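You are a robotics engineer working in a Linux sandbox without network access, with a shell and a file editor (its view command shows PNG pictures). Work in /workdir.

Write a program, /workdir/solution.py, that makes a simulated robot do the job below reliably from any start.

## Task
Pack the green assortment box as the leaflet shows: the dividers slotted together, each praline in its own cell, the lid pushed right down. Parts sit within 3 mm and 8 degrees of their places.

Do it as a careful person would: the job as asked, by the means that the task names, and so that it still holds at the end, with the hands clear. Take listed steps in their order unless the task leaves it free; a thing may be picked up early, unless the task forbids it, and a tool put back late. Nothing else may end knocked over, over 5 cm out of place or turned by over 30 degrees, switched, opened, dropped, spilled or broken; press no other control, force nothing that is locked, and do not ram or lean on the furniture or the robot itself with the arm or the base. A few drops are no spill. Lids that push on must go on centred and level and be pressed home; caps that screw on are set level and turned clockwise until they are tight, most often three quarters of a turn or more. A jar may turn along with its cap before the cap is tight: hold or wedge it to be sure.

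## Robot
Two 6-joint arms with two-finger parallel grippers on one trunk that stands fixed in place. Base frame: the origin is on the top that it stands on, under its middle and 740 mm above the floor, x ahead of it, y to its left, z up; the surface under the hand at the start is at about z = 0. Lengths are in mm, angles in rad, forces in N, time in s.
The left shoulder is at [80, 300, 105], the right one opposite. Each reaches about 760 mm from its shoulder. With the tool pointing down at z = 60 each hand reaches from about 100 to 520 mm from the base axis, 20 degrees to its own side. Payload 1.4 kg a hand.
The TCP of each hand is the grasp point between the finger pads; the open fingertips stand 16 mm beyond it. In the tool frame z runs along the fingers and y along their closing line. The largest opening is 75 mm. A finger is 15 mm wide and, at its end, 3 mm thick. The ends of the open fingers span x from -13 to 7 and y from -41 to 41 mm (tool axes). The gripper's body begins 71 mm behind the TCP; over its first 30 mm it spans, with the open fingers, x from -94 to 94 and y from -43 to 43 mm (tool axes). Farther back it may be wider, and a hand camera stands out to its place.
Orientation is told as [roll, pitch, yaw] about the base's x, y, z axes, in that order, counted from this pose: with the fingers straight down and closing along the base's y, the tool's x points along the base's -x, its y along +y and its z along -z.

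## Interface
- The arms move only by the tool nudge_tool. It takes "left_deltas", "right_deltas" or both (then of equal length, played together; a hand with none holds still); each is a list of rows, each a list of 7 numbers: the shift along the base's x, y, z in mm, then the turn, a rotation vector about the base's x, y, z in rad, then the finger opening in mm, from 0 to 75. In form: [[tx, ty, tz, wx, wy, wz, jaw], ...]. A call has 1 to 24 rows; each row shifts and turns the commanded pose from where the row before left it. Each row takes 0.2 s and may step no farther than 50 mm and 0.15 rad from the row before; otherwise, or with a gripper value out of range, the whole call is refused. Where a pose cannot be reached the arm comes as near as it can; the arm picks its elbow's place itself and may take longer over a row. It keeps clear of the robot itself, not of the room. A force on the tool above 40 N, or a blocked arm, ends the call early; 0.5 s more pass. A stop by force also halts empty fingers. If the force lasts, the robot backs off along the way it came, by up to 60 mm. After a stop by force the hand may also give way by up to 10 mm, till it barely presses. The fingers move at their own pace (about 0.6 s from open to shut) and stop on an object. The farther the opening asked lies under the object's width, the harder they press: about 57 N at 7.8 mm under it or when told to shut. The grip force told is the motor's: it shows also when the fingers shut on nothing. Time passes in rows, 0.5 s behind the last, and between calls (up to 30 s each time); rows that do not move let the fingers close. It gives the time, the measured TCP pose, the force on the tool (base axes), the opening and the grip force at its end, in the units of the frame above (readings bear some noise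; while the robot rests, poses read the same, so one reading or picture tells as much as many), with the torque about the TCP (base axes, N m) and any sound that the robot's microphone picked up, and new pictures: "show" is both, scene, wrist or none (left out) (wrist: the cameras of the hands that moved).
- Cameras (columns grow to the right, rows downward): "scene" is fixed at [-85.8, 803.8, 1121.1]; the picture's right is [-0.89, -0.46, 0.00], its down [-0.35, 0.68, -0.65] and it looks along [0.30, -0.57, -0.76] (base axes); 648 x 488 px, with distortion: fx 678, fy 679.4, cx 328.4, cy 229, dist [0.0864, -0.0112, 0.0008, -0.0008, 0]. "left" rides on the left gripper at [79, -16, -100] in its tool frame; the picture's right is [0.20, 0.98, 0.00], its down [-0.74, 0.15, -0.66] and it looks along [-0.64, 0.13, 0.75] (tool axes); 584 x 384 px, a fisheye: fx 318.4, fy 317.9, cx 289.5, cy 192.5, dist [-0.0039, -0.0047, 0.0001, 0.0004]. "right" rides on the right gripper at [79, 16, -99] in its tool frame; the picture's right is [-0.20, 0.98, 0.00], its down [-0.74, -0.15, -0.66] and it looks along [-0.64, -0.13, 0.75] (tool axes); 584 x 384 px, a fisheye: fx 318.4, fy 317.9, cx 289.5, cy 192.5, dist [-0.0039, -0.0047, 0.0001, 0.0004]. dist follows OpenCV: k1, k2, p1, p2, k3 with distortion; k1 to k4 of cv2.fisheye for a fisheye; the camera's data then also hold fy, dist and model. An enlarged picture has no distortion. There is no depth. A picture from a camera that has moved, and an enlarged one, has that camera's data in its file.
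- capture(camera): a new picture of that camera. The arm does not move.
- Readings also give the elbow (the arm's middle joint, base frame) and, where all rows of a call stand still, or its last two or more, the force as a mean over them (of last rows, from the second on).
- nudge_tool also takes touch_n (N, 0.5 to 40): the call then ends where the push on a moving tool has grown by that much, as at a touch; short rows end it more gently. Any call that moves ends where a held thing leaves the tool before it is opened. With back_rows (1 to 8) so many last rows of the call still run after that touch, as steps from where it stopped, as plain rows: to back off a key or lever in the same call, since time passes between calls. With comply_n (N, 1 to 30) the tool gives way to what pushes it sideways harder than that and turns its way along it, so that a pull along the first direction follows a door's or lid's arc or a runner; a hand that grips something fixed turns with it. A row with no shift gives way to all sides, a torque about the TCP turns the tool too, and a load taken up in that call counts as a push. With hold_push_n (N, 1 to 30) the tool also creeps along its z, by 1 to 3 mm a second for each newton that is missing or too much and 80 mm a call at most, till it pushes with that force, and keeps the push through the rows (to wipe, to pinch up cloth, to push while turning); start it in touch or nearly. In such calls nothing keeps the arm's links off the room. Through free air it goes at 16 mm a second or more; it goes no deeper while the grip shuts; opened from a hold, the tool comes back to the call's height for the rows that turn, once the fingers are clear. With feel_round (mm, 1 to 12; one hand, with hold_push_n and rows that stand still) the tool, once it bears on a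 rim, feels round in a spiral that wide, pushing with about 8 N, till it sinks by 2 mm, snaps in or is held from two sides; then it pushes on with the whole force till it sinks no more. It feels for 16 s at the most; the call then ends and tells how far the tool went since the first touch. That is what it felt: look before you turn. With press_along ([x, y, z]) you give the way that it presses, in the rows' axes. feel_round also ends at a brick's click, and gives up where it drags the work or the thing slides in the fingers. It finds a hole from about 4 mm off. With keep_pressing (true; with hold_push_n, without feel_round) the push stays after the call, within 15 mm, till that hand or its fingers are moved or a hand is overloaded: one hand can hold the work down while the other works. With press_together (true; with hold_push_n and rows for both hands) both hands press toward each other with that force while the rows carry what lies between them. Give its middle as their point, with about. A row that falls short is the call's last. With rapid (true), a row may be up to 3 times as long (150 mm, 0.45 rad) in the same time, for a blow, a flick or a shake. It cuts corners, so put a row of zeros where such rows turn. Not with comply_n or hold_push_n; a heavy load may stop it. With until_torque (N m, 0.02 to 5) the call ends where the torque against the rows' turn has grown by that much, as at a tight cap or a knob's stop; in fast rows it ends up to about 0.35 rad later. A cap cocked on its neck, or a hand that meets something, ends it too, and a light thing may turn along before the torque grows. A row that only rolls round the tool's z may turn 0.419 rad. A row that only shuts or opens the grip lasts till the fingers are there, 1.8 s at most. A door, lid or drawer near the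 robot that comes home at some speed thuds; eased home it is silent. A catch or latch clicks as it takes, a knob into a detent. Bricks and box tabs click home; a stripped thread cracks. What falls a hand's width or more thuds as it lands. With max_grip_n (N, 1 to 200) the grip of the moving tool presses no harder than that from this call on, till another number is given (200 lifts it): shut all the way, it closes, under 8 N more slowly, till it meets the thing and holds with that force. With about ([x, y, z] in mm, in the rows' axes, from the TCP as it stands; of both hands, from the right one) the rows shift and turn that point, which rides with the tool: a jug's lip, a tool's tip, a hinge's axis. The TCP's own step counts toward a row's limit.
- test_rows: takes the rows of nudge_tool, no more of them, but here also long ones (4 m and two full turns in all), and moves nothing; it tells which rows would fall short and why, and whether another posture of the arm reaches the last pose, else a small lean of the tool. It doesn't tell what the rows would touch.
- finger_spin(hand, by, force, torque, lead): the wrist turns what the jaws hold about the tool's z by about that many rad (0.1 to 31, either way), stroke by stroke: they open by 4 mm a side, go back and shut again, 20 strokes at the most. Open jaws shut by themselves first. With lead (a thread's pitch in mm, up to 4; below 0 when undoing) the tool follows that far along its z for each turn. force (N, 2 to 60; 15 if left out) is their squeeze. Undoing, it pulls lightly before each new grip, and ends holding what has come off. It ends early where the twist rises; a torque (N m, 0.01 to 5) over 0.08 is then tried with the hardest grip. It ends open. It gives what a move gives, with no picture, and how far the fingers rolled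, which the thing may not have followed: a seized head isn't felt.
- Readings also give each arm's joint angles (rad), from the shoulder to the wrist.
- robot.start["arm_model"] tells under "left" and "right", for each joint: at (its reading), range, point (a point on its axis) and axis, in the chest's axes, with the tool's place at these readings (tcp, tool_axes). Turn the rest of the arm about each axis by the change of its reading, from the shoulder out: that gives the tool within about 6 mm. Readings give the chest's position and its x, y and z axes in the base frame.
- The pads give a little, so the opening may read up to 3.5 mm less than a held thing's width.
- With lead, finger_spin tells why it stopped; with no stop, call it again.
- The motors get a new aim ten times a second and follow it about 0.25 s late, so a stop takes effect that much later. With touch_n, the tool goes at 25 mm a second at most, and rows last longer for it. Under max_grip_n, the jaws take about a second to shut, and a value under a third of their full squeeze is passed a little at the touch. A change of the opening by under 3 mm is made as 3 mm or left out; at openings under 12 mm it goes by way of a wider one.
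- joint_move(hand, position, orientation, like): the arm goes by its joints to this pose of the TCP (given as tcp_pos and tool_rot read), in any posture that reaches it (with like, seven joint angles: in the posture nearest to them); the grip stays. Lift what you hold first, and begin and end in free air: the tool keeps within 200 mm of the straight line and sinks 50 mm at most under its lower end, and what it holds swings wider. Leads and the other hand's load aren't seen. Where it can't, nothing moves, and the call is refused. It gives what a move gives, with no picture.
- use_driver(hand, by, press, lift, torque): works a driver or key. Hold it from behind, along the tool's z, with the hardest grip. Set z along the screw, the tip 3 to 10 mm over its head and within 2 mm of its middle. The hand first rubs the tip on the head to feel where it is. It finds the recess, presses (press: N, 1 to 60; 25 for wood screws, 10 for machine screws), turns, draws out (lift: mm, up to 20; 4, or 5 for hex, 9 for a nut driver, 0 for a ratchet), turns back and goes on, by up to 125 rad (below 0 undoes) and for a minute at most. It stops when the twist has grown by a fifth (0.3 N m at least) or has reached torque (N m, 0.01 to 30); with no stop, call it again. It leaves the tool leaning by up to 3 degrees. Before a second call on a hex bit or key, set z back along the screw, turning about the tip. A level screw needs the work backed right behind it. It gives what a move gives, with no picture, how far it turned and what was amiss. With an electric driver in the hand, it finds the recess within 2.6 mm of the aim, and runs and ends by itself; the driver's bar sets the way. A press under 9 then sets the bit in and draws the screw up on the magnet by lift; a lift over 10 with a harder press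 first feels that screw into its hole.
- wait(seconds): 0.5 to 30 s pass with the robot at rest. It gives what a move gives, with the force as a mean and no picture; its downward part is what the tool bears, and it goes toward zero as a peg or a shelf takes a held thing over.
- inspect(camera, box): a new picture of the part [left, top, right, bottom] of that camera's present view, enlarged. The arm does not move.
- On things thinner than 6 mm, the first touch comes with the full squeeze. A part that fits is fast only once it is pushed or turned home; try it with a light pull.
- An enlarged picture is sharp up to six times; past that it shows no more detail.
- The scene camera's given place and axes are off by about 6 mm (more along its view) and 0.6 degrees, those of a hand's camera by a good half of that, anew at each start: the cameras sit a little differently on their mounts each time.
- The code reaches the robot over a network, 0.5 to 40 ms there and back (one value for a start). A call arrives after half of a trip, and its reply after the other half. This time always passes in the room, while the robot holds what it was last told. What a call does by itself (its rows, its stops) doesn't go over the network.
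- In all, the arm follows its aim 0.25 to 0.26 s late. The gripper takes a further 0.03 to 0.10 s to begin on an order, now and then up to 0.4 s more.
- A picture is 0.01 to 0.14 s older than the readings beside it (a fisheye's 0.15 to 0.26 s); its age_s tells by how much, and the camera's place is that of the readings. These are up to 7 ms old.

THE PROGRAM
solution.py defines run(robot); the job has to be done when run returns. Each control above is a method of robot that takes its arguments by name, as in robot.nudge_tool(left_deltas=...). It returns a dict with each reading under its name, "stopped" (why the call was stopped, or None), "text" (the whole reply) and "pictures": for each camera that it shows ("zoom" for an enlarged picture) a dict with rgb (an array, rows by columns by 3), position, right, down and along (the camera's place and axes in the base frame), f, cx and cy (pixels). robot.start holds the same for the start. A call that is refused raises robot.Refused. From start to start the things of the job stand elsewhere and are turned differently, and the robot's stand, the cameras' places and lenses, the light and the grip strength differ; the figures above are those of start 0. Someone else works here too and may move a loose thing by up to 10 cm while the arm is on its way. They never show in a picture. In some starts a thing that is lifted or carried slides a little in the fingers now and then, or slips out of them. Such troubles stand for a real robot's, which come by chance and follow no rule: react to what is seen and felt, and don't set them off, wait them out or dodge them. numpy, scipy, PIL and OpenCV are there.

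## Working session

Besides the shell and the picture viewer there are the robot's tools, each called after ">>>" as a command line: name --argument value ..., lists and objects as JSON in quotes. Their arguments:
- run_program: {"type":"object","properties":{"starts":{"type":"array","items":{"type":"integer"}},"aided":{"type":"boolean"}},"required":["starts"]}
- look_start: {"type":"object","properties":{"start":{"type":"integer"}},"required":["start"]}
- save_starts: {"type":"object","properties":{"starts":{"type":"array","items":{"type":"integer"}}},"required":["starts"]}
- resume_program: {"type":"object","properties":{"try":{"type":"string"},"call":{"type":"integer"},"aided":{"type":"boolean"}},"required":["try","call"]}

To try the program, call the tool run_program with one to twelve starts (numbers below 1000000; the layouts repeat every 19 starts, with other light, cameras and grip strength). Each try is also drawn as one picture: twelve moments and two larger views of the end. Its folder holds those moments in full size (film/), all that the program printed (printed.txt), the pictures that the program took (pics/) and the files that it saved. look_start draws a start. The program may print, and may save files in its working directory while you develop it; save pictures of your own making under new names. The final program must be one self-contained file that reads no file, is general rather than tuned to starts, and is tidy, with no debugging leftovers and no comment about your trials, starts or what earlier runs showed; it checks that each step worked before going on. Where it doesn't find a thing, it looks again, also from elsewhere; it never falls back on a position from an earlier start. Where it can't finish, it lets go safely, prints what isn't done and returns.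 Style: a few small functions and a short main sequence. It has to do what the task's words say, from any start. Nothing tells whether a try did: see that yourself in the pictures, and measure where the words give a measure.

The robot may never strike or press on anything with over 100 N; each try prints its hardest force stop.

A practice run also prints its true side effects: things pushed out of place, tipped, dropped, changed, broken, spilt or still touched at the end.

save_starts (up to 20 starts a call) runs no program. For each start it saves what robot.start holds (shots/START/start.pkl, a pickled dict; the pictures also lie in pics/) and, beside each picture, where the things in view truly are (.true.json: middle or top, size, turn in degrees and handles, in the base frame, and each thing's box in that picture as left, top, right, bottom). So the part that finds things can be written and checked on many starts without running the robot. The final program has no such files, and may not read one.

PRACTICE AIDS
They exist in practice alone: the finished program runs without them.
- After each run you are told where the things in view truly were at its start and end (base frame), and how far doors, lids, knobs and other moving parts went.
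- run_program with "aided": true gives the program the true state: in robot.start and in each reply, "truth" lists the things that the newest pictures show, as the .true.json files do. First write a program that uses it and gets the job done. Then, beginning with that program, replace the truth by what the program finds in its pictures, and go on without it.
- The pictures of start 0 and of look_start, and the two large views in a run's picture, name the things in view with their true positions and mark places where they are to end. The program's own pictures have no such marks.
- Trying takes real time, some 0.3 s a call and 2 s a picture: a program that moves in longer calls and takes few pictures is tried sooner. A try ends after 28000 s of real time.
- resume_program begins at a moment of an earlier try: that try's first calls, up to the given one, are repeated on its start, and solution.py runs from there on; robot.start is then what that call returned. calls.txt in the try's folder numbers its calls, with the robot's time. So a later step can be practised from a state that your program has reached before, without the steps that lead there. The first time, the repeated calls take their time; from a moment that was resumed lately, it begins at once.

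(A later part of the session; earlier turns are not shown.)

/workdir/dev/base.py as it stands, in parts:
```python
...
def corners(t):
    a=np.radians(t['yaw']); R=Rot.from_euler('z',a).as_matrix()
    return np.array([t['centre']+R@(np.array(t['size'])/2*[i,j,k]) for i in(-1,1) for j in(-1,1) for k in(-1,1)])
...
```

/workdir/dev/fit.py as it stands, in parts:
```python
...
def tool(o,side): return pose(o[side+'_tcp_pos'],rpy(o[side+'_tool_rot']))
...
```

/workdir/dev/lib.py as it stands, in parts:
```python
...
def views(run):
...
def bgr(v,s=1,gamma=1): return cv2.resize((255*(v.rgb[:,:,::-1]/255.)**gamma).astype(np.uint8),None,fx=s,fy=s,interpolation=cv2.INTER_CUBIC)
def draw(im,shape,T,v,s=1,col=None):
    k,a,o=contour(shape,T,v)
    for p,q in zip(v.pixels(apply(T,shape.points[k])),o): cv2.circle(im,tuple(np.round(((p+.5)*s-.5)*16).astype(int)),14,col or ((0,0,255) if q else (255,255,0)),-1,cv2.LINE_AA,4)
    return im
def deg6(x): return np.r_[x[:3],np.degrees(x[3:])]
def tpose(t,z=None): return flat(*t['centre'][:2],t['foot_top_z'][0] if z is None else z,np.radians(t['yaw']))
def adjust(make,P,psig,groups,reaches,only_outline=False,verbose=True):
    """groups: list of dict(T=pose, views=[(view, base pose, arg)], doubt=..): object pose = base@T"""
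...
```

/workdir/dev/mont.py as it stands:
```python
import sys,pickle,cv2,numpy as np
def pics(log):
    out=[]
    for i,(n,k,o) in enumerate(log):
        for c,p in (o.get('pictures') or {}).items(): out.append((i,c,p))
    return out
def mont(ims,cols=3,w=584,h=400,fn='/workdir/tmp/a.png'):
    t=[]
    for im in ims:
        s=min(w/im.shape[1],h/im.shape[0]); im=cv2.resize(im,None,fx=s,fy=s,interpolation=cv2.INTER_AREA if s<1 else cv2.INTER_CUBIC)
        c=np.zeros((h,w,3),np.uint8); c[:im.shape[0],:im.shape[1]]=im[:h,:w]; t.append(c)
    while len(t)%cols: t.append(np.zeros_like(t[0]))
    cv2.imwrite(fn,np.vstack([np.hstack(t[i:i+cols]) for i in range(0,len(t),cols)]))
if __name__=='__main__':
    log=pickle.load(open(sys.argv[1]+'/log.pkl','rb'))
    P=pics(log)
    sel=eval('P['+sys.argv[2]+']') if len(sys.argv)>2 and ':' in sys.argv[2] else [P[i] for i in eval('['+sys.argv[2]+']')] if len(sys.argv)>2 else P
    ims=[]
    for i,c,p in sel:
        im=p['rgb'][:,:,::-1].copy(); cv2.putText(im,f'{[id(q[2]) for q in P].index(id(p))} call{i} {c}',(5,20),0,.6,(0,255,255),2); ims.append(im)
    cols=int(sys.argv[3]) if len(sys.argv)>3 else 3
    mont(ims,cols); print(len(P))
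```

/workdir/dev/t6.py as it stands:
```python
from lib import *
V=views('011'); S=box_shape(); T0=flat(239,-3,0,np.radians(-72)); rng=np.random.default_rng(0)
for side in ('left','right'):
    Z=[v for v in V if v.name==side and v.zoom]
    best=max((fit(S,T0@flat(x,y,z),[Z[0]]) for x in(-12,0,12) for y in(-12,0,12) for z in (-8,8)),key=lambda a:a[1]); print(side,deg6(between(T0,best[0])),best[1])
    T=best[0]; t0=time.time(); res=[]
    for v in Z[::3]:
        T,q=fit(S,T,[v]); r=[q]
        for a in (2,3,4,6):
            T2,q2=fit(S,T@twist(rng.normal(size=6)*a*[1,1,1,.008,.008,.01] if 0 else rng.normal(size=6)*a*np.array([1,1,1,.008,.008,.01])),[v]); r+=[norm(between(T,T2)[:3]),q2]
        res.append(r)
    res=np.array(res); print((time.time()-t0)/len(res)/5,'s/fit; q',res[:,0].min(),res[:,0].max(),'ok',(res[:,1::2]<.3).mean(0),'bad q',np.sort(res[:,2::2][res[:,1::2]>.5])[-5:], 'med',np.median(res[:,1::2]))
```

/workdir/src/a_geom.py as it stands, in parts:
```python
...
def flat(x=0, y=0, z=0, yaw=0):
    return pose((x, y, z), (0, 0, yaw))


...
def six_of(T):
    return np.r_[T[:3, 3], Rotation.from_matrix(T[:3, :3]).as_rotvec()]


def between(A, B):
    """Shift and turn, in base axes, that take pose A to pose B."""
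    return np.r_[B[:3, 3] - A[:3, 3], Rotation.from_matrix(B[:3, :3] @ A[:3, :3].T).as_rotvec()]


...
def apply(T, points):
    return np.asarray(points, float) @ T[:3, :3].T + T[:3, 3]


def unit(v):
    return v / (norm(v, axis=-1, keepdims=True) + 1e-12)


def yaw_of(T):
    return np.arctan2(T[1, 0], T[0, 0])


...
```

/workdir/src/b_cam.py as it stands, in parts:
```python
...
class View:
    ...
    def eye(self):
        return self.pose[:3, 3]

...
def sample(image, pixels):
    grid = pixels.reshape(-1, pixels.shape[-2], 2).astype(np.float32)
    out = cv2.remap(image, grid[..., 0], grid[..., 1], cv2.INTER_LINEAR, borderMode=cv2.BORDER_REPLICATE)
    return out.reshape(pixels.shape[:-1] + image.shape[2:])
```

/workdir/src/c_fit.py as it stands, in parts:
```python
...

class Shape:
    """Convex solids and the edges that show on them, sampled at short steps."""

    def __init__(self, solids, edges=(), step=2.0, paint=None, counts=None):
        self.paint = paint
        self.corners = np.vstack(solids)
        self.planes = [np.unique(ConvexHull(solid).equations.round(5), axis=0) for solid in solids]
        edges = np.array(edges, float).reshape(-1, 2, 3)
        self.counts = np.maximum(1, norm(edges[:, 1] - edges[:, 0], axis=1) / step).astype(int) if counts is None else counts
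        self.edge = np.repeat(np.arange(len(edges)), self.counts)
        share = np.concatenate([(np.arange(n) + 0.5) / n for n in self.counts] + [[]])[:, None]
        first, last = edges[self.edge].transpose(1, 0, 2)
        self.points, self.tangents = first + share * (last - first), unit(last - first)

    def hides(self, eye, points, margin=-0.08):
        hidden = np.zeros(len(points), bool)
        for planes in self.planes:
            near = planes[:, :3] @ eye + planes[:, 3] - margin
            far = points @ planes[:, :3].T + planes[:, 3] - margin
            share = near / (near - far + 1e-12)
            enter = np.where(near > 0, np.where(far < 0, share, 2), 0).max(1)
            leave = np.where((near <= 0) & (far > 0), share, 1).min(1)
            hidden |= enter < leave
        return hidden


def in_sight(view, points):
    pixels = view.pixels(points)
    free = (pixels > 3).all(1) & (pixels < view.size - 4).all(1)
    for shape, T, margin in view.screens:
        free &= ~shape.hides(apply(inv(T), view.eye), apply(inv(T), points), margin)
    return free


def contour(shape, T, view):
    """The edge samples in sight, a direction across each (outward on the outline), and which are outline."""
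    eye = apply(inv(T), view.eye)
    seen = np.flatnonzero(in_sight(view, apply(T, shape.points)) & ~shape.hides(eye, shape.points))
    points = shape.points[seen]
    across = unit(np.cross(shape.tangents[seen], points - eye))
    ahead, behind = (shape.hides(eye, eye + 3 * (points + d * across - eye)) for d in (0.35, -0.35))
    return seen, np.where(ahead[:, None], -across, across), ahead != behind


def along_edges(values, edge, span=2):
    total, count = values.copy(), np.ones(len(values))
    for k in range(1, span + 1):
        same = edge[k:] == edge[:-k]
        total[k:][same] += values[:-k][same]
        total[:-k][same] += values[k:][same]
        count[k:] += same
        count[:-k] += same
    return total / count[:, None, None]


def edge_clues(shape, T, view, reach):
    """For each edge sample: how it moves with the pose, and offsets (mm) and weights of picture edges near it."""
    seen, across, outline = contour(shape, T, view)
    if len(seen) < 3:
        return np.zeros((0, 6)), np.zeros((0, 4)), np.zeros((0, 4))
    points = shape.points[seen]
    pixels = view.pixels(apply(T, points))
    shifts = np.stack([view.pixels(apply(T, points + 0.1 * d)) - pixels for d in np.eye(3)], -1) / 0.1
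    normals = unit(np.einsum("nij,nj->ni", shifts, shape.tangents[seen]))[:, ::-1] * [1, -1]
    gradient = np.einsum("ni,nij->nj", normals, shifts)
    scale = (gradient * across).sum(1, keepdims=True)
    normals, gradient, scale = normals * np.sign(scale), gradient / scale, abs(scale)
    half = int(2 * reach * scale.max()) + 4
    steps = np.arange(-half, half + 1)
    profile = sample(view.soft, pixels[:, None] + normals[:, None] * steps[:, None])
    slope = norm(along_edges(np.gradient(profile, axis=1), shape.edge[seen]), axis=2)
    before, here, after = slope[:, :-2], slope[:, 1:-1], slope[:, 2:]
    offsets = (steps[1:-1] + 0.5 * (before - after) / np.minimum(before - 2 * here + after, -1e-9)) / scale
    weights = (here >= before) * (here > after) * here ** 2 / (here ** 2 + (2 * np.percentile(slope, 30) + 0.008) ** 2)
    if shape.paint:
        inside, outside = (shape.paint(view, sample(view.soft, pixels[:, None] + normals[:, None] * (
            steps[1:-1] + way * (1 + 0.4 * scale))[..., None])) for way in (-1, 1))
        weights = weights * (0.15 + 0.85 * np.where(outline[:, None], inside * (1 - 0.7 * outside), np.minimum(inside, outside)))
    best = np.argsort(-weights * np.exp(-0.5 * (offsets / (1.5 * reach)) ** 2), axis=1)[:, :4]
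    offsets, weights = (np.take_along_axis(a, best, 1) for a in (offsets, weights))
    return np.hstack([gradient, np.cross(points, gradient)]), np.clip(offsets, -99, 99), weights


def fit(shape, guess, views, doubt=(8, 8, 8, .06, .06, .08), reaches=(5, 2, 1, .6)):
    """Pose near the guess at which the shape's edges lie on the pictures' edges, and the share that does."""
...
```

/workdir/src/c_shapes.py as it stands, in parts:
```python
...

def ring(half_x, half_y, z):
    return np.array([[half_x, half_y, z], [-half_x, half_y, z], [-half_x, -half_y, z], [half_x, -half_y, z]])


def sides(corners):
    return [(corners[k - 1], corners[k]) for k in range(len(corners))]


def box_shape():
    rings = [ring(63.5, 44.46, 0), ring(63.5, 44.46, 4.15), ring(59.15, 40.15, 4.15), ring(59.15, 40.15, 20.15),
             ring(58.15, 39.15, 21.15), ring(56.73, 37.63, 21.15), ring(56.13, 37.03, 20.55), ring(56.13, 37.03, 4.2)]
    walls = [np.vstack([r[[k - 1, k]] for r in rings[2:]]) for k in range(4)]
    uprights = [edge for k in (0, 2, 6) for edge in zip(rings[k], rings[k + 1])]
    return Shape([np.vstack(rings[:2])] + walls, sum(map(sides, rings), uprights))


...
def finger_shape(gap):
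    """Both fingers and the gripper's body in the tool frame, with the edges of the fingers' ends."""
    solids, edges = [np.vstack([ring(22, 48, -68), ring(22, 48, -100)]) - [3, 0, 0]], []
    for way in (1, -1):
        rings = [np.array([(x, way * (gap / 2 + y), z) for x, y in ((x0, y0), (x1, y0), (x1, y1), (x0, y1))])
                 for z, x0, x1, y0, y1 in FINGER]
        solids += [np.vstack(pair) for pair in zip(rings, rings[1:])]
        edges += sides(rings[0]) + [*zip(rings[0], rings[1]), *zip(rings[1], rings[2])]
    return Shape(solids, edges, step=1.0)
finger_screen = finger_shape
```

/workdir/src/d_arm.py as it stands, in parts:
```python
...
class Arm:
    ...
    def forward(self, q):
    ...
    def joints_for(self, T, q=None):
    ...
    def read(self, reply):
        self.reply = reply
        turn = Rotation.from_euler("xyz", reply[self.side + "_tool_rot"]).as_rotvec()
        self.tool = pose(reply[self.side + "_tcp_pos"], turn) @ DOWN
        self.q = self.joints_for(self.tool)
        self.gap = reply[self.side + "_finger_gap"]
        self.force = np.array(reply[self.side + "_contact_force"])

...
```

View /workdir/tmp/a.png

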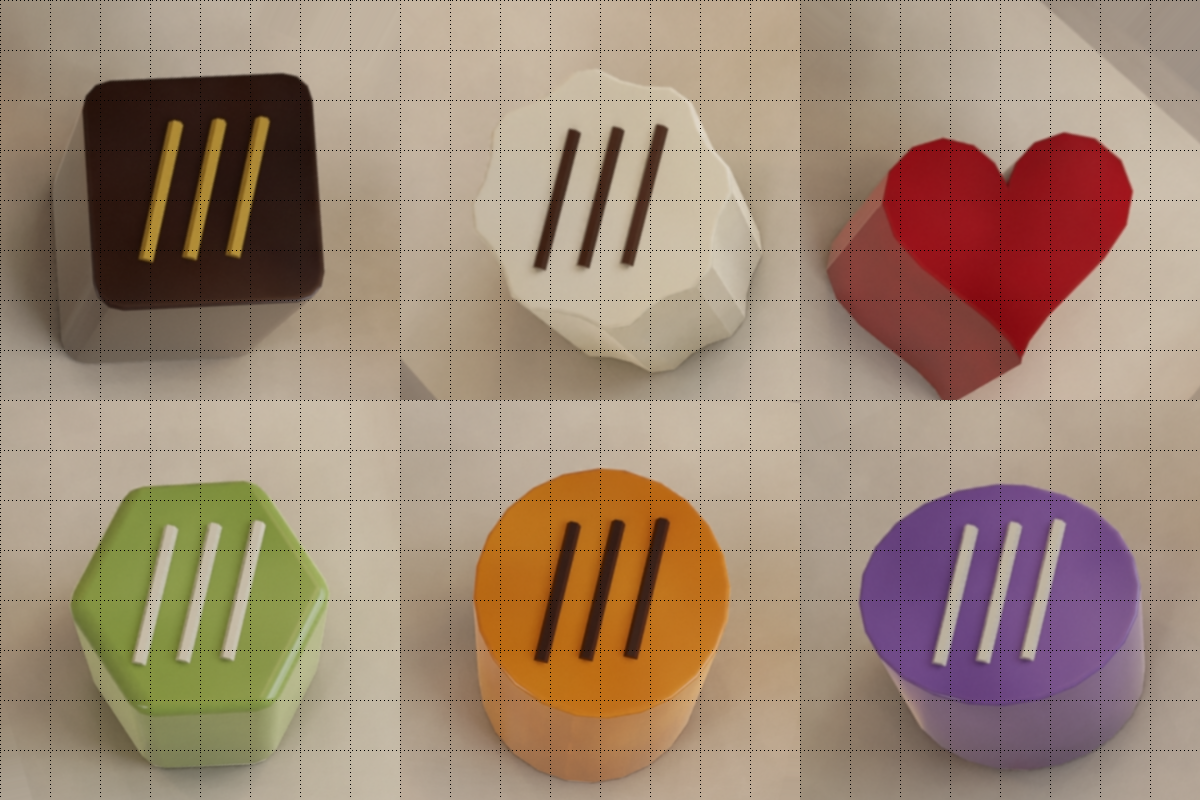

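```bash
cd /workdir/dev; python3 - <<'E'
s=open('../src/c_fit.py').read()
s=s.replace('''    def __init__(self, solids, edges=(), step=2.0, paint=None, counts=None):''','''    def __init__(self, solids, edges=(), smooth=(), step=2.0, paint=None, counts=None):''')
s=s.replace('''        edges = np.array(edges, float).reshape(-1, 2, 3)
''','''        sharp, edges = len(edges), np.array([*edges, *smooth], float).reshape(-1, 2, 3)
''')
s=s.replace('''unit(last - first)
''','''unit(last - first)
        self.sharp = self.edge < sharp
''')
s=s.replace("margin=-0.08","margin=-0.03").replace("(0.35, -0.35)","(0.15, -0.15)")
s=s.replace('''    return seen, np.where(ahead[:, None], -across, across), ahead != behind
''','''    shows = shape.sharp[seen] | (ahead != behind)
    return seen[shows], np.where(ahead[:, None], -across, across)[shows], (ahead != behind)[shows]
''')
s=s.replace('''    """Convex solids and the edges that show on them, sampled at short steps."""''','''    """Convex solids and their edges, sampled at short steps; smooth edges show only on the outline."""''')
open('../src/c_fit.py','w').write(s)
E
cat > t10.py <<'E'
from lib import *
W=views('010'); names=['dark','white','raspberry','pistachio','orange','violet']
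def rounded(corners,r,n=3):
    a=np.arctan2(*np.array(corners).T[::-1]); h=np.pi/len(corners)
    return np.array([c+r*np.array([np.cos(b+t),np.sin(b+t)]) for c,b in zip(corners,a) for t in np.linspace(-h,h,n)])
def make(P,name,counts):
    H,bx,by,bp,bw,bz,sq,sr,w0,w1,hs,hy,hx,hr,o,va,vb=P
    t=np.arange(24)*np.pi/12; cs=np.c_[np.cos(t),np.sin(t)]
    if name=='dark': out=rounded(ring(sq-sr,sq-sr,0)[:,:2],sr,4)
    if name=='white': t=np.arange(32)*np.pi/16; out=np.c_[np.cos(t),np.sin(t)]*(w0+w1*np.cos(8*t))[:,None]
    if name=='raspberry': out=hs*np.c_[16*np.sin(t)**3,13*np.cos(t)-5*np.cos(2*t)-2*np.cos(3*t)-np.cos(4*t)+hy]
    if name=='pistachio': out=rounded(cs[::4]*(hx-hr),hr,2)
    if name=='orange': out=cs*o
    if name=='violet': out=cs*[va,vb]
    foot,top=(np.c_[out,np.full(len(out),z)] for z in(0,H))
    bars=[] if name=='raspberry' else [([x+d-bx,-by,H+bz],[x+d+bx,by,H+bz]) for x in(-bp,0,bp) for d in(-bw,bw)]+[([x+s*bx-bw,s*by,H+bz],[x+s*bx+bw,s*by,H+bz]) for x in(-bp,0,bp) for s in(-1,1)]
    return Shape([np.vstack([foot,top])],sides(foot)+sides(top)+bars,list(zip(foot,top)),1.5,counts=counts)
P=np.array([23.5,1.8,7.2,4.5,.7,.4,12,3,12.7,.8,.8125,2.5,13.8,1.5,13,14.5,11.5]); G=[]
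for i,n in zip((40,42,44,46,48,50),names):
    v=W[i]; T0=tpose(v.truth[n+' praline']); S=make(P,n,None)
    T,q=max((fit(S,T0@flat(x,y,z),[v]) for x in(-4,4) for y in(-4,4) for z in (-6,6)),key=lambda a:a[1]); print(n,deg6(between(T0,T)),q)
    G.append(dict(T=T,views=[(v,np.eye(4),n)],doubt=(9,9,9,.1,.1,.1)))
P=adjust(make,P,[.4,1,1,1,.3,.3,.1,1,.3,.5,.01,.001,.4,1,.01,.1,.1],G,(1,1,.7,.5,.5,.4))
for g,n in zip(G,names): print(n,deg6(between(tpose(g['views'][0][0].truth[n+' praline']),g['T'])),fit(make(P,n,None),g['T'],[g['views'][0][0]])[1])
mont([draw(bgr(g['views'][0][0],1,.8),make(P,n,None),g['T'],g['views'][0][0])[80:570,90:520] for g,n in zip(G,names)],3,430,490)
E
python3 t10.py
cat > t11.py <<'E'
from lib import *
def plate(pieces,outline,t,counts):
    ex=lambda p:[np.array([(x,y,z) for x,z in p]) for y in(-t,t)]
    a,b=ex(outline); return Shape([np.vstack(ex(p)) for p in pieces],sides(a)+sides(b)+list(zip(a,b)),step=1.5,counts=counts)
def make(P,name,counts):
    L,Ls,t,H,p,n,d,cx,cz,n2,d2=P; z=5.
    if name=='long':
        half=[(L,z),(L,H),(p+n+cx,H),(p+n,H-cz),(p+n,d),(p-n,d),(p-n,H-cz),(p-n-cx,H)]
        m=lambda a:[(-x,z) for x,z in a[::-1]]
        pieces=[[(L,z),(L,d),(-L,d),(-L,z)],half[:5],m(half[:5]),half[5:]+m(half[5:])]
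    else:
        m=lambda a:[(-x,z) for x,z in a[::-1]]
        half=[(n2,d2),(n2,z),(Ls,z),(Ls,H)]; pieces=[half+[(n2,H)],m(half+[(n2,H)]),[(Ls,H),(-Ls,H),(Ls,d2),(-Ls,d2)]]
    S=plate(pieces,half+m(half),t,counts)
    return S
P=np.array([55.5,36.5,1.1,17,19.1,1.3,8.5,1.5,2.5,1.3,8.5]); G=[]
for run,idx in (('013',(40,42)),('010',(24,26,28,30,32,34))):
    V=views(run); tr=pickle.load(open(glob.glob(f'../runs/{run}*/log.pkl')[0],'rb'))[0][2]['truth']
    lidS=Shape([np.vstack([ring(63,44,0),ring(63,44,32)])])
    for i in idx:
        v=V[i]
        for t in tr:
            if t['name'] not in('long divider','short divider'): continue
            n=t['name'].split()[0]; T0=tpose(t); S=make(P,n,None)
            if not in_sight(v,apply(T0,[[30,0,17],[-30,0,17]])).all(): continue
            T,q=max((fit(S,T0@flat(x,y,z),[v],(8,8,8,.03,.03,.06)) for x in(-4,4) for y in(-4,4) for z in (-6,6)),key=lambda a:a[1]); print(i,n,deg6(between(T0,T)),round(q,2))
            G.append(dict(T=T,views=[(v,np.eye(4),n)],doubt=(9,9,9,.03,.03,.1)))
P=adjust(make,P,[.01,.3,.3,.3,1,.5,1,1,1,.5,1],G,(1,1,.7,.5,.5,.4))
ims={}
for g in G:
    v,_,n=g['views'][0]; draw(ims.setdefault(id(v),bgr(v,1.5)),make(P,n,None),g['T'],v,1.5)
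mont([im[:700] for im in list(ims.values())[:4]],2,876,700,'/workdir/tmp/b.png')
E
python3 t11.py
```

```text
dark [ 5.72  0.28 -3.63  0.49  3.    2.63] 0.9732116842857916
white [ 0.32 -2.03 -2.61  0.18  4.66  1.43] 0.8859334497402885
raspberry [ 0.01  0.1  -1.14  0.62  3.59  3.7 ] 0.9628144719417262
pistachio [-1.67  2.98 -5.98  0.59  3.08  1.73] 0.9296919627921592
orange [-2.5  -4.21 -0.58 -0.76  4.49  0.74] 0.9713378015991463
violet [ 1.79 -1.51 -2.34  0.6   3.5   1.59] 0.9614427002050032
[23.73, 2.05, 7.11, 4.5, 0.73, 0.54, 11.99, 3.06, 12.75, 0.67, 0.81, 2.5, 13.71, 1.75, 13.0, 14.48, 11.54] in .3: 0.99 med 0.042 
 sd [0.28 0.05 0.07 0.03 0.02 0.12 0.08 0.17 0.13 0.07 0.01 0.   0.15 0.3  0.01 0.07 0.07]
dark [ 5.71  0.26 -3.71  0.38  2.82  3.05] 0.9738268189316259
white [ 0.36 -1.97 -2.53  0.21  4.04  2.75] 0.9098003848978515
raspberry [-0.08  0.12 -1.01  0.62  3.42  3.76] 0.963298461249432
pistachio [-1.8   2.93 -5.53  0.52  2.89  2.95] 0.9377503840243988
orange [-2.39 -4.17 -1.01 -0.57  4.37  2.65] 0.9735448800169465
violet [ 1.83 -1.57 -2.65  0.54  3.4   3.17] 0.9627221905495181
40 long [-5.55  1.7  -3.84 -0.68  3.88 -1.3 ] 0.73
40 short [-6.14  1.73 -2.34 -1.13  4.75 -1.4 ] 0.94
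42 long [-5.25  3.24 -5.42  0.76  1.11 -1.1 ] 0.6
42 short [-5.8   3.16 -2.04 -0.04  4.13 -0.95] 0.9
42 short [-6.31  3.08 -3.77 -0.36  3.91 -1.34] 0.89
24 long [ 2.51 -1.95 -0.26 -2.25 -0.57 -2.25] 0.88
24 short [ 1.46 -0.05 -1.84 -0.69  0.32 -1.7 ] 0.91
26 long [-4.07  9.11 22.35  2.88 -5.81 -2.97] 0.85
26 short [ 2.56 -3.27 -7.1   0.96 -1.48 -3.5 ] 0.93
28 long [ 4.59 -4.07 -1.29 -0.27  1.04 -2.03] 0.83
30 long [-1.32 -3.16 -0.28 -2.21  0.44 -1.34] 0.83
30 short [-1.87 -3.21  4.94 -0.65  0.4  -1.28] 0.96
32 long [-5.43 -1.93  1.4  -1.37 -2.14 -2.45] 0.77
34 long [-0.81 -0.25 -1.04 -2.28  0.17 -3.27] 0.81
[55.5, 36.5, 1.08, 17.03, 19.09, 1.34, 8.44, 1.43, 2.01, 1.14, 8.79] in .3: 0.91 med 0.016 
 sd [0.01 0.22 0.01 0.11 0.03 0.03 0.16 0.08 0.18 0.07 0.27]
```

View /workdir/tmp/a.png

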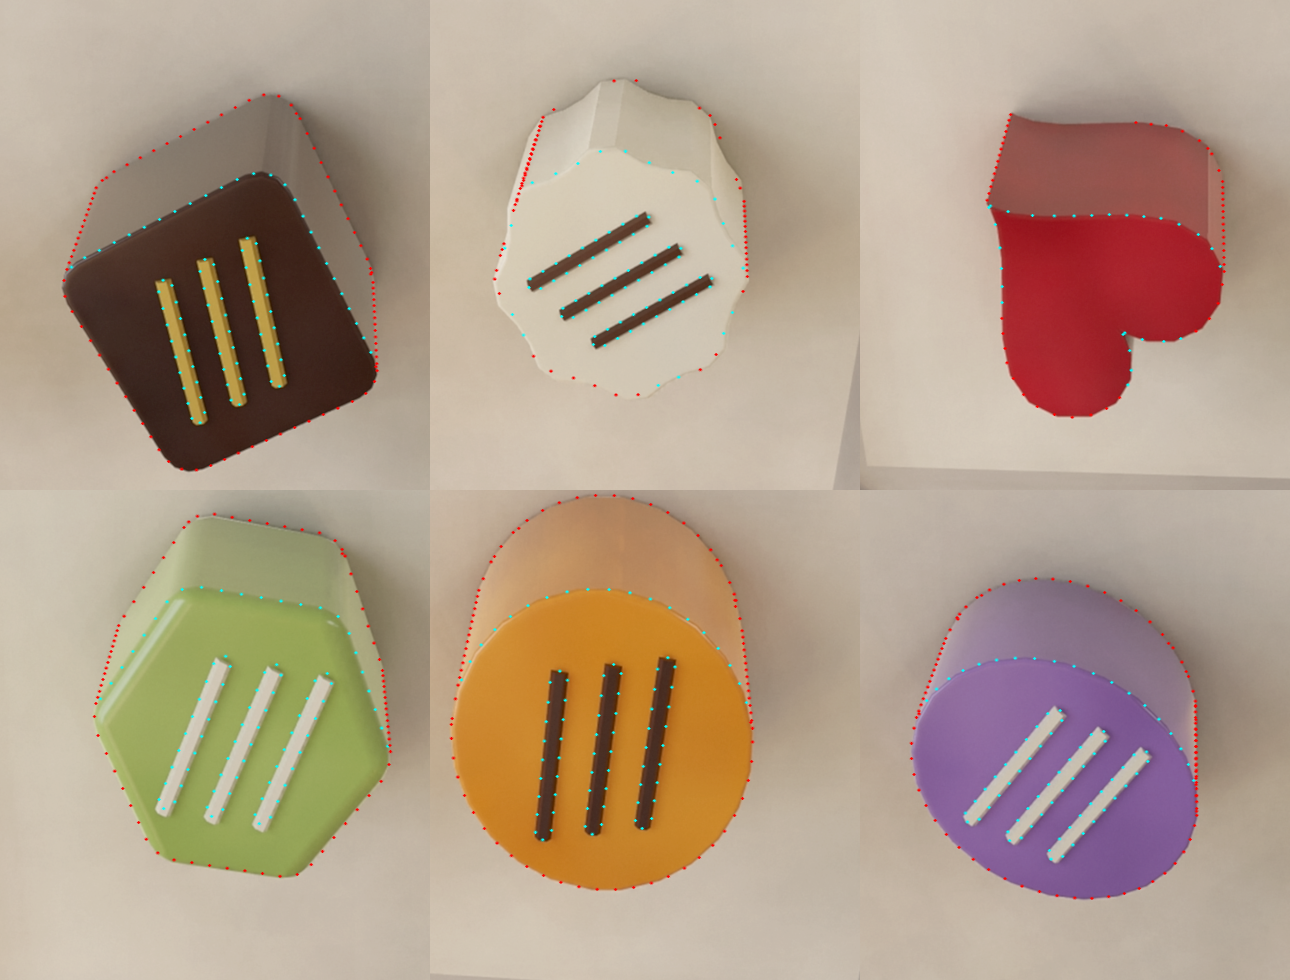

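View /workdir/tmp/b.png

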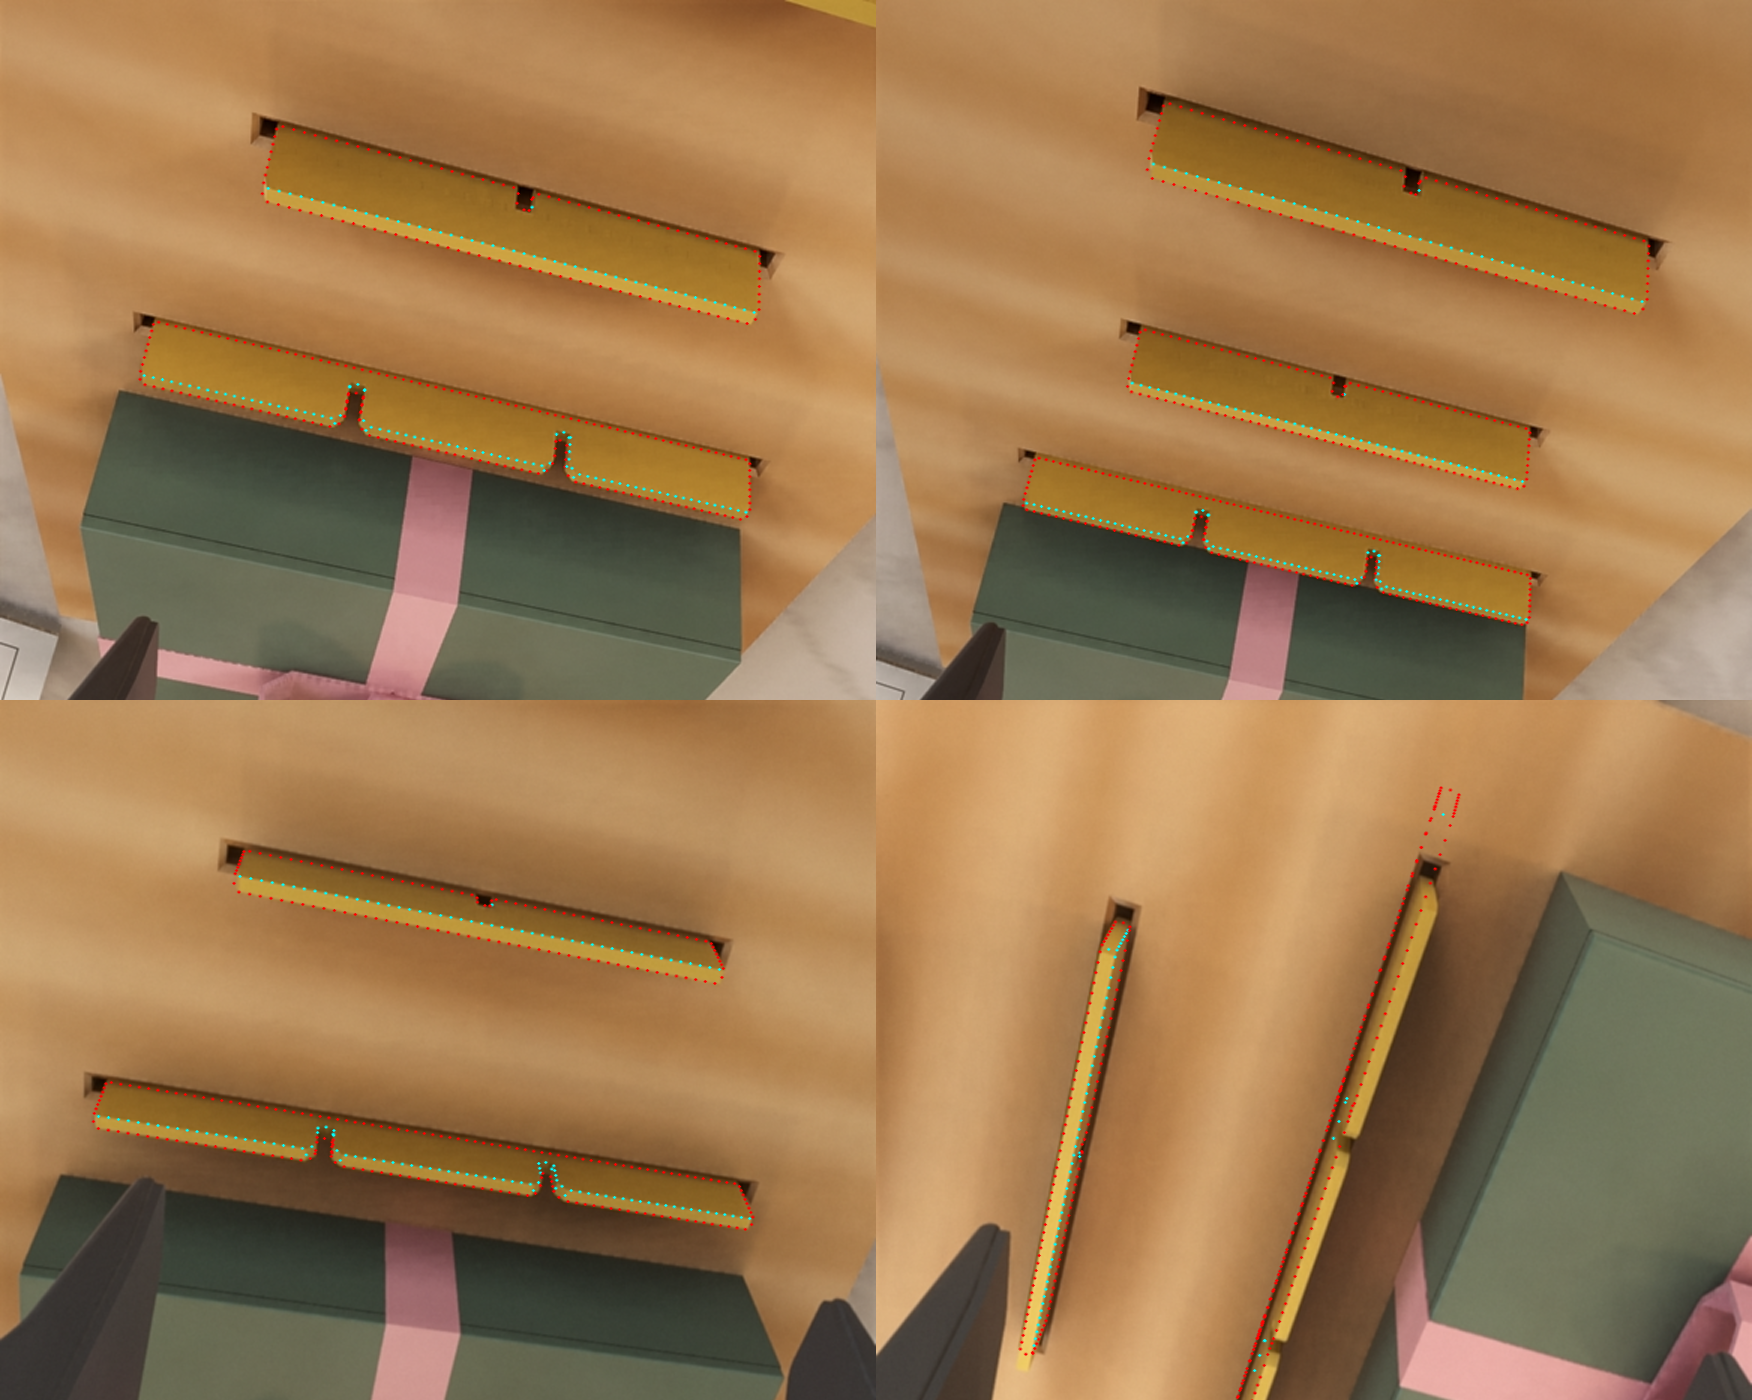

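```bash
cd /workdir/dev; python3 - <<'E'
s=open('../src/c_fit.py').read()
a=s.index('class Shape'); b=s.index('    def hides')
s=s[:a]+'''class Shape:
    """Convex solids and samples along their edges; smooth edges show only on the outline."""

    def __init__(self, solids, edges=(), smooth=(), density=2.0, paint=None, counts=None):
        self.paint = paint
        self.corners = np.vstack(solids)
        self.planes = [np.unique(ConvexHull(solid).equations.round(5), axis=0) for solid in solids]
        lines = np.array([*edges, *smooth], float).reshape(-1, 2, 3)
        lengths = norm(lines[:, 1] - lines[:, 0], axis=1)
        self.counts = counts = np.maximum(1, density * lengths ** 0.5).astype(int) if counts is None else counts
        line = np.repeat(np.arange(len(lines)), counts)
        share = np.concatenate([(np.arange(n) + 0.5) / n for n in counts] + [[]])[:, None]
        first, last = lines[line].transpose(1, 0, 2)
        self.points, self.tangents = first + share * (last - first), unit(last - first)
        self.spans, self.sharp = np.minimum(lengths / counts, 4)[line], line < len(edges)

'''+s[b:]
a=s.index('def along_edges'); b=s.index('def edge_clues'); s=s[:a]+s[b:]
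a=s.index('    normals = unit(np.einsum'); b=s.index('    best = np.argsort')
s=s[:a]+'''    runs = np.einsum("nij,nj->ni", shifts, shape.tangents[seen]) * shape.spans[seen, None]
    normals = unit(runs)[:, ::-1] * [1, -1]
    gradient = np.einsum("ni,nij->nj", normals, shifts)
    scale = (gradient * across).sum(1, keepdims=True)
    normals, gradient, scale = normals * np.sign(scale), gradient / scale, abs(scale)
    half = int(2 * reach * scale.max()) + 5
    steps = np.arange(-half, half + 1)
    profile = np.mean([sample(view.soft, (pixels + share * runs)[:, None] + normals[:, None] * steps[:, None])
                       for share in np.linspace(-0.4, 0.4, 5)], axis=0)
    slope = norm(np.gradient(profile, axis=1), axis=2)
    before, here, after = slope[:, :-2], slope[:, 1:-1], slope[:, 2:]
    offsets = (steps[1:-1] + 0.5 * (before - after) / np.minimum(before - 2 * here + after, -1e-9)) / scale
    weights = (here >= before) * (here > after) * here ** 2 / (here ** 2 + (2 * np.percentile(slope, 30) + 0.008) ** 2)
    if shape.paint:
        painted = np.pad(shape.paint(profile / view.white), ((0, 0), (2, 2)), "edge")
        inside, outside = painted[:, :-6], painted[:, 6:]
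        weights = weights * (0.1 + 0.9 * inside * np.where(outline[:, None], 1 - 0.7 * outside, outside))
'''+s[b:]
open('../src/c_fit.py','w').write(s)
s=open('../src/c_shapes.py').read()
s=s.replace('return Shape(solids, edges, step=1.0)\nfinger_screen = finger_shape\n','return Shape(solids, edges, density=4)\n')
s+='''

def lid_shape():
    foot, top = ring(63, 43.85, 0), ring(63, 43.85, LID_TOP)
    bow = [(a * x, y, LID_TOP + z) for x, z in ((23, 0), (29, 5), (29, 14), (21, 19)) for a in (1, -1) for y in (9, -9)]
    ribbon = [((a * x0, b * y0, z0), (a * x1, b * y1, LID_TOP)) for a in (1, -1) for b in (1, -1)
              for x0, y0, z0, x1, y1 in ((63, 6.13, 0, 63, 6.13), (30, 6.13, LID_TOP, 63, 6.13),
                                         (6.13, 43.85, 0, 6.13, 43.85), (6.13, 10, LID_TOP, 6.13, 43.85))]
    return Shape([np.vstack([foot, top]), np.array(bow)], sides(foot) + sides(top) + [*zip(foot, top)] + ribbon)


def divider_shape(long, foot=0.0):
    """A divider from the height foot up: the long one has two notches above, the short one has one below."""
    def mirror(points):
        return [(-x, z) for x, z in points[::-1]]

    def faces(points):
        return [np.array([(x, y, z) for x, z in points]) for y in (-1.1, 1.1)]

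    if long:
        half = [(55.5, foot), (55.5, 17), (21.85, 17), (20.42, 15), (20.42, 8.45), (17.78, 8.45), (17.78, 15), (16.35, 17)]
        pieces = [half[1:5] + [(55.5, 8.45)], half[5:] + mirror(half[5:]), [half[0], (55.5, 8.45), (-55.5, 8.45), (-55.5, foot)]]
    else:
        half = [(1.3, 8.6), (1.3, foot), (36.5, foot), (36.5, 17)]
        pieces = [half + [(1.3, 17)], [(36.5, 17), (36.5, 8.6), (-36.5, 8.6), (-36.5, 17)]]
    front, back = faces(half + mirror(half))
    solids = [np.vstack(faces(piece)) for piece in pieces + [mirror(pieces[0])]]
    return Shape(solids, sides(front) + sides(back) + [*zip(front, back)])


def praline_outline(kind):
    def circle(count):
        return np.exp(2j * np.pi * np.arange(count) / count)

    def rounded(corners, radius, count):
        bend = np.exp(1j * np.pi / len(corners) * np.linspace(-1, 1, count))
        return (corners[:, None] * (1 + radius / abs(corners[0]) * bend)).ravel()

    turn = np.angle(circle(24))
    points = {
        "dark": rounded((8.95 + 8.95j) * circle(4), 3.05, 4),
        "white": circle(32) * (12.75 + 0.7 * (circle(32) ** 8).real),
        "raspberry": 13 * np.sin(turn) ** 3 + 0.8125j * (np.cos(np.outer(turn, range(5))) @ [2.5, 13, -5, -2, -1]),
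        "pistachio": rounded(11.95 * circle(6), 1.75, 2),
        "orange": 13 * circle(24),
        "violet": 14.5 * np.cos(turn) + 11.5j * np.sin(turn),
    }[kind]
    return np.c_[points.real, points.imag]


def praline_shape(kind):
    foot, top = (np.insert(praline_outline(kind), 2, z, axis=1) for z in (0, 23.75))
    bars = [np.array([(x + side + 2.05 * end, 7.1 * end, 24.3) for side, end in ((-.73, -1), (.73, -1), (.73, 1), (-.73, 1))])
            for x in (-4.5, 0, 4.5) if kind != "raspberry"]
    return Shape([np.vstack([foot, top])], sum(map(sides, bars), sides(foot) + sides(top)), [*zip(foot, top)], 1.5)
'''
s=s.replace('def ring(','LID_TOP = 31.9\n\n\ndef ring(',1)
open('../src/c_shapes.py','w').write(s)
E
sed -i 's/finger_screen/finger_shape/' lib.py; python3 t6.py
cat > t12.py <<'E'
from lib import *
class Fake: pass
for run in ('010','013'):
  log=pickle.load(open(glob.glob(f'../runs/{run}*/log.pkl')[0],'rb')); V=views(log); r=Fake(); r.start=log[0][2]
  for side in('left','right'):
    A=Arm(r,side); v=[v for v in V if v.name==side][0]; sc=v.screens; v.screens=[]; F,_=fit(finger_shape(v.gap),v.tool,[v],(3,3,3,.005,.005,.005)); C=inv(v.tool)@F
    todo={'010':[(i,'assortment box',box_shape()) for i in [*range(8,23,2),*range(52,63,2)]]+[(i,'assortment box lid',lid_shape()) for i in(32,34,36,38)]+[(i,n+' praline',praline_shape(n)) for i,n in zip((40,42,44,46,48,50),['dark','white','raspberry','pistachio','orange','violet'])],'013':[(i,'assortment box lid',lid_shape()) for i in(40,42,44,46)]}[run]
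    Js=[];es=[];I=[]
    for i,n,S in todo:
        v=V[i]
        if v.name!=side: continue
        T0=tpose(v.truth[n]); T,q=max((fit(S,T0@flat(x,y,z),[v]) for x in(-6,6) for y in(-6,6) for z in (-6,6)),key=lambda a:a[1])
        true=T0@inv(T)@v.tool@C; e=between(v.tool,true); q_=A.joints_for(v.tool,A.home); J=A.forward(q_)[1]; Js.append(J); es.append(e); I.append((i,round(q,2),v.tool[:3,3].round(),round(np.degrees(yaw_of(v.tool)))))
    if not Js: continue
    Js=np.array(Js);es=np.array(es); W=1/np.array([1,1,1,.007,.007,.007])
    x=np.linalg.lstsq((Js*W[:,None]).reshape(-1,6),(es*W).ravel(),rcond=None)[0]; print(run,side,'offsets',x*1e3,'cam',deg6(six_of(C)))
    for i,e,J in zip(I,es,Js): print(*i,deg6(e),deg6(e-J@x))
E
python3 t12.py
```

```text
left [ -2.28 -12.8   -1.46  -1.69  -1.6   -2.87] 0.5941581726074219
0.07316140958241055 s/fit; q 0.5944153666496277 0.6309230327606201 ok [1.   1.   0.89 0.57] bad q [0.42 0.43 0.43 0.43 0.44] med 0.0037222983673456246
right [-7.23 -1.39  9.92  0.91  0.89 -3.77] 0.6023979187011719
0.07409137657710484 s/fit; q 0.5749074816703796 0.624404788017273 ok [1.   1.   0.93 0.61] bad q [0.39 0.4  0.4  0.45 0.48] med 0.0016176397362316134
010 left offsets [ -3.13  19.87 -22.67  28.69  35.73  24.71] cam [ 0.47  3.08 -1.21  0.18  0.34  0.1 ]
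8 0.52 [226.  58.  93.] 44 [ 7.13  8.32  1.86  2.69 -1.52  2.13] [ 2.22  3.49  0.09  0.42 -0.37  0.55]
10 0.5 [225.  64.  68.] 81 [ 6.22  6.64  2.27  2.5  -1.35  0.47] [ 1.87  2.15  0.9   0.18 -0.34 -1.15]
12 0.61 [230. 116.  61.] 83 [ 5.55  6.2   1.57  2.46 -0.69  1.41] [ 1.71  1.39 -0.64  0.02  0.09 -0.14]
14 0.61 [229.  59. 111.] 122 [ 8.28  4.8   0.41  2.22 -1.11  0.86] [ 4.22  0.52 -0.09 -0.16 -0.32 -0.78]
16 0.63 [213.  59.  59.] 170 [ 4.9   6.51  0.03  3.01 -0.41  0.42] [ 0.3   2.67  0.61  0.53  0.29 -1.1 ]
18 0.66 [214.  57.  92.] 170 [ 7.3   2.33 -1.07  2.2  -1.05  1.11] [ 2.72 -1.56 -0.55 -0.26 -0.38 -0.46]
20 0.66 [156.  71.  71.] 170 [ 6.72  9.9  -0.59  3.29 -0.63  0.92] [ 1.52  6.92 -0.59  0.93  0.39 -0.61]
22 0.69 [209.  57.  71.] -147 [ 5.33  6.29 -0.93  2.68 -0.55  0.52] [ 0.04  2.23  0.28  0.19  0.04 -1.04]
32 0.89 [350. 285. 129.] -105 [ 5.13 -0.6  -0.3   1.72  0.71  2.4 ] [ 5.55 -7.06  0.67 -0.15 -0.95  0.76]
34 0.95 [337. 302. 129.] -161 [0.94 0.2  1.21 1.62 1.3  3.18] [ 1.95 -5.53  0.79 -0.33 -0.27  1.55]
36 0.87 [355. 326. 127.] 113 [-0.44  2.32  1.56  1.38  1.2   3.38] [ 1.38 -4.16 -0.28 -0.74 -0.18  1.79]
38 0.92 [354. 309.  97.] 111 [-2.48  2.83  2.92  1.64  1.71  2.28] [-1.1  -3.71  1.1  -0.54  0.45  0.68]
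010 right offsets [ 30.23 -36.43  41.73 -58.35  26.05  85.95] cam [-4.01  2.62  3.31  0.11  0.09 -0.1 ]
52 0.67 [227.  57.  92.] -179 [-5.49 12.51  0.77  2.38 -2.96 -1.61] [-0.65  1.96 -1.03  0.54 -0.25  1.61]
54 0.67 [219.  51.  73.] -142 [-9.17 13.07  0.75  2.   -2.59 -4.47] [-2.26  3.06 -0.97  0.01  0.02 -1.25]
56 0.77 [226.  43.  66.] -102 [-10.56  11.84   0.03   2.36  -2.61  -3.92] [-2.42  3.52 -2.17  0.26 -0.03 -0.72]
58 0.7 [226.  47.  99.] -101 [-9.65 14.85 -0.02  3.11 -2.76 -3.25] [-1.47  6.33 -2.39  0.98 -0.24 -0.03]
60 0.68 [232.  44.  62.] -56 [-12.97   8.71  -0.34   1.72  -2.53  -4.35] [-5.17  2.93 -3.58 -0.43  0.12 -1.22]
62 0.61 [237.  49.  61.] -16 [-11.     7.27   2.87   2.26  -2.61  -4.65] [-4.95  3.21 -1.31  0.08  0.02 -1.52]
40 0.98 [ 367. -228.   60.] -164 [-4.69  2.41  1.45 -0.5  -2.69 -2.99] [-5.87 -7.07  1.86  0.5   0.57  0.13]
42 0.86 [ 304. -171.   64.] -162 [-0.66  4.27  0.91 -0.53 -3.77 -3.07] [-0.19 -4.13  2.86 -0.34 -0.39  0.07]
44 0.97 [ 361. -287.   64.] -164 [ 0.59  2.6  -0.63 -0.77 -3.38 -3.68] [-1.53 -6.02 -0.07  0.58 -0.31 -0.51]
46 0.92 [ 305. -290.   68.] -163 [ 1.98 -0.37  4.06 -0.72 -2.88 -2.75] [ 0.24 -7.28  6.57  0.61  0.19  0.43]
48 0.98 [ 373. -174.   65.] -162 [ 1.61  5.58  0.81  0.49 -4.12 -2.62] [ 1.52 -4.8   0.34  0.7  -0.85  0.61]
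50 0.97 [ 302. -229.   63.] -163 [-1.5   4.29  0.85 -0.6  -3.3  -2.84] [-2.16 -3.25  3.42  0.15  0.01  0.3 ]
013 left offsets [ 14.61 -21.19   2.55  -6.41  30.19  31.41] cam [ 0.03  0.73 -1.36 -0.24  0.23  0.08]
40 0.88 [257. 231.  96.] -163 [ 1.83 -1.64  4.79  0.12 -1.5   1.21] [-0.46 -1.68  0.76 -0.07  0.68 -0.16]
42 0.87 [225. 219.  96.] -163 [ 0.55 -3.76  3.16  0.16 -2.85  1.34] [-2.2  -3.78 -0.46  0.3  -0.56  0.03]
44 0.85 [272. 257. 131.] -180 [-0.56  0.3   6.94 -0.09 -1.48  1.81] [-1.36 -0.    2.52  0.17  0.26  0.18]
46 0.9 [321. 312. 132.] 112 [-4.04  4.92 -0.34  1.79 -0.79  0.85] [-2.08  4.42 -2.99  0.11 -0.81  0.08]
```

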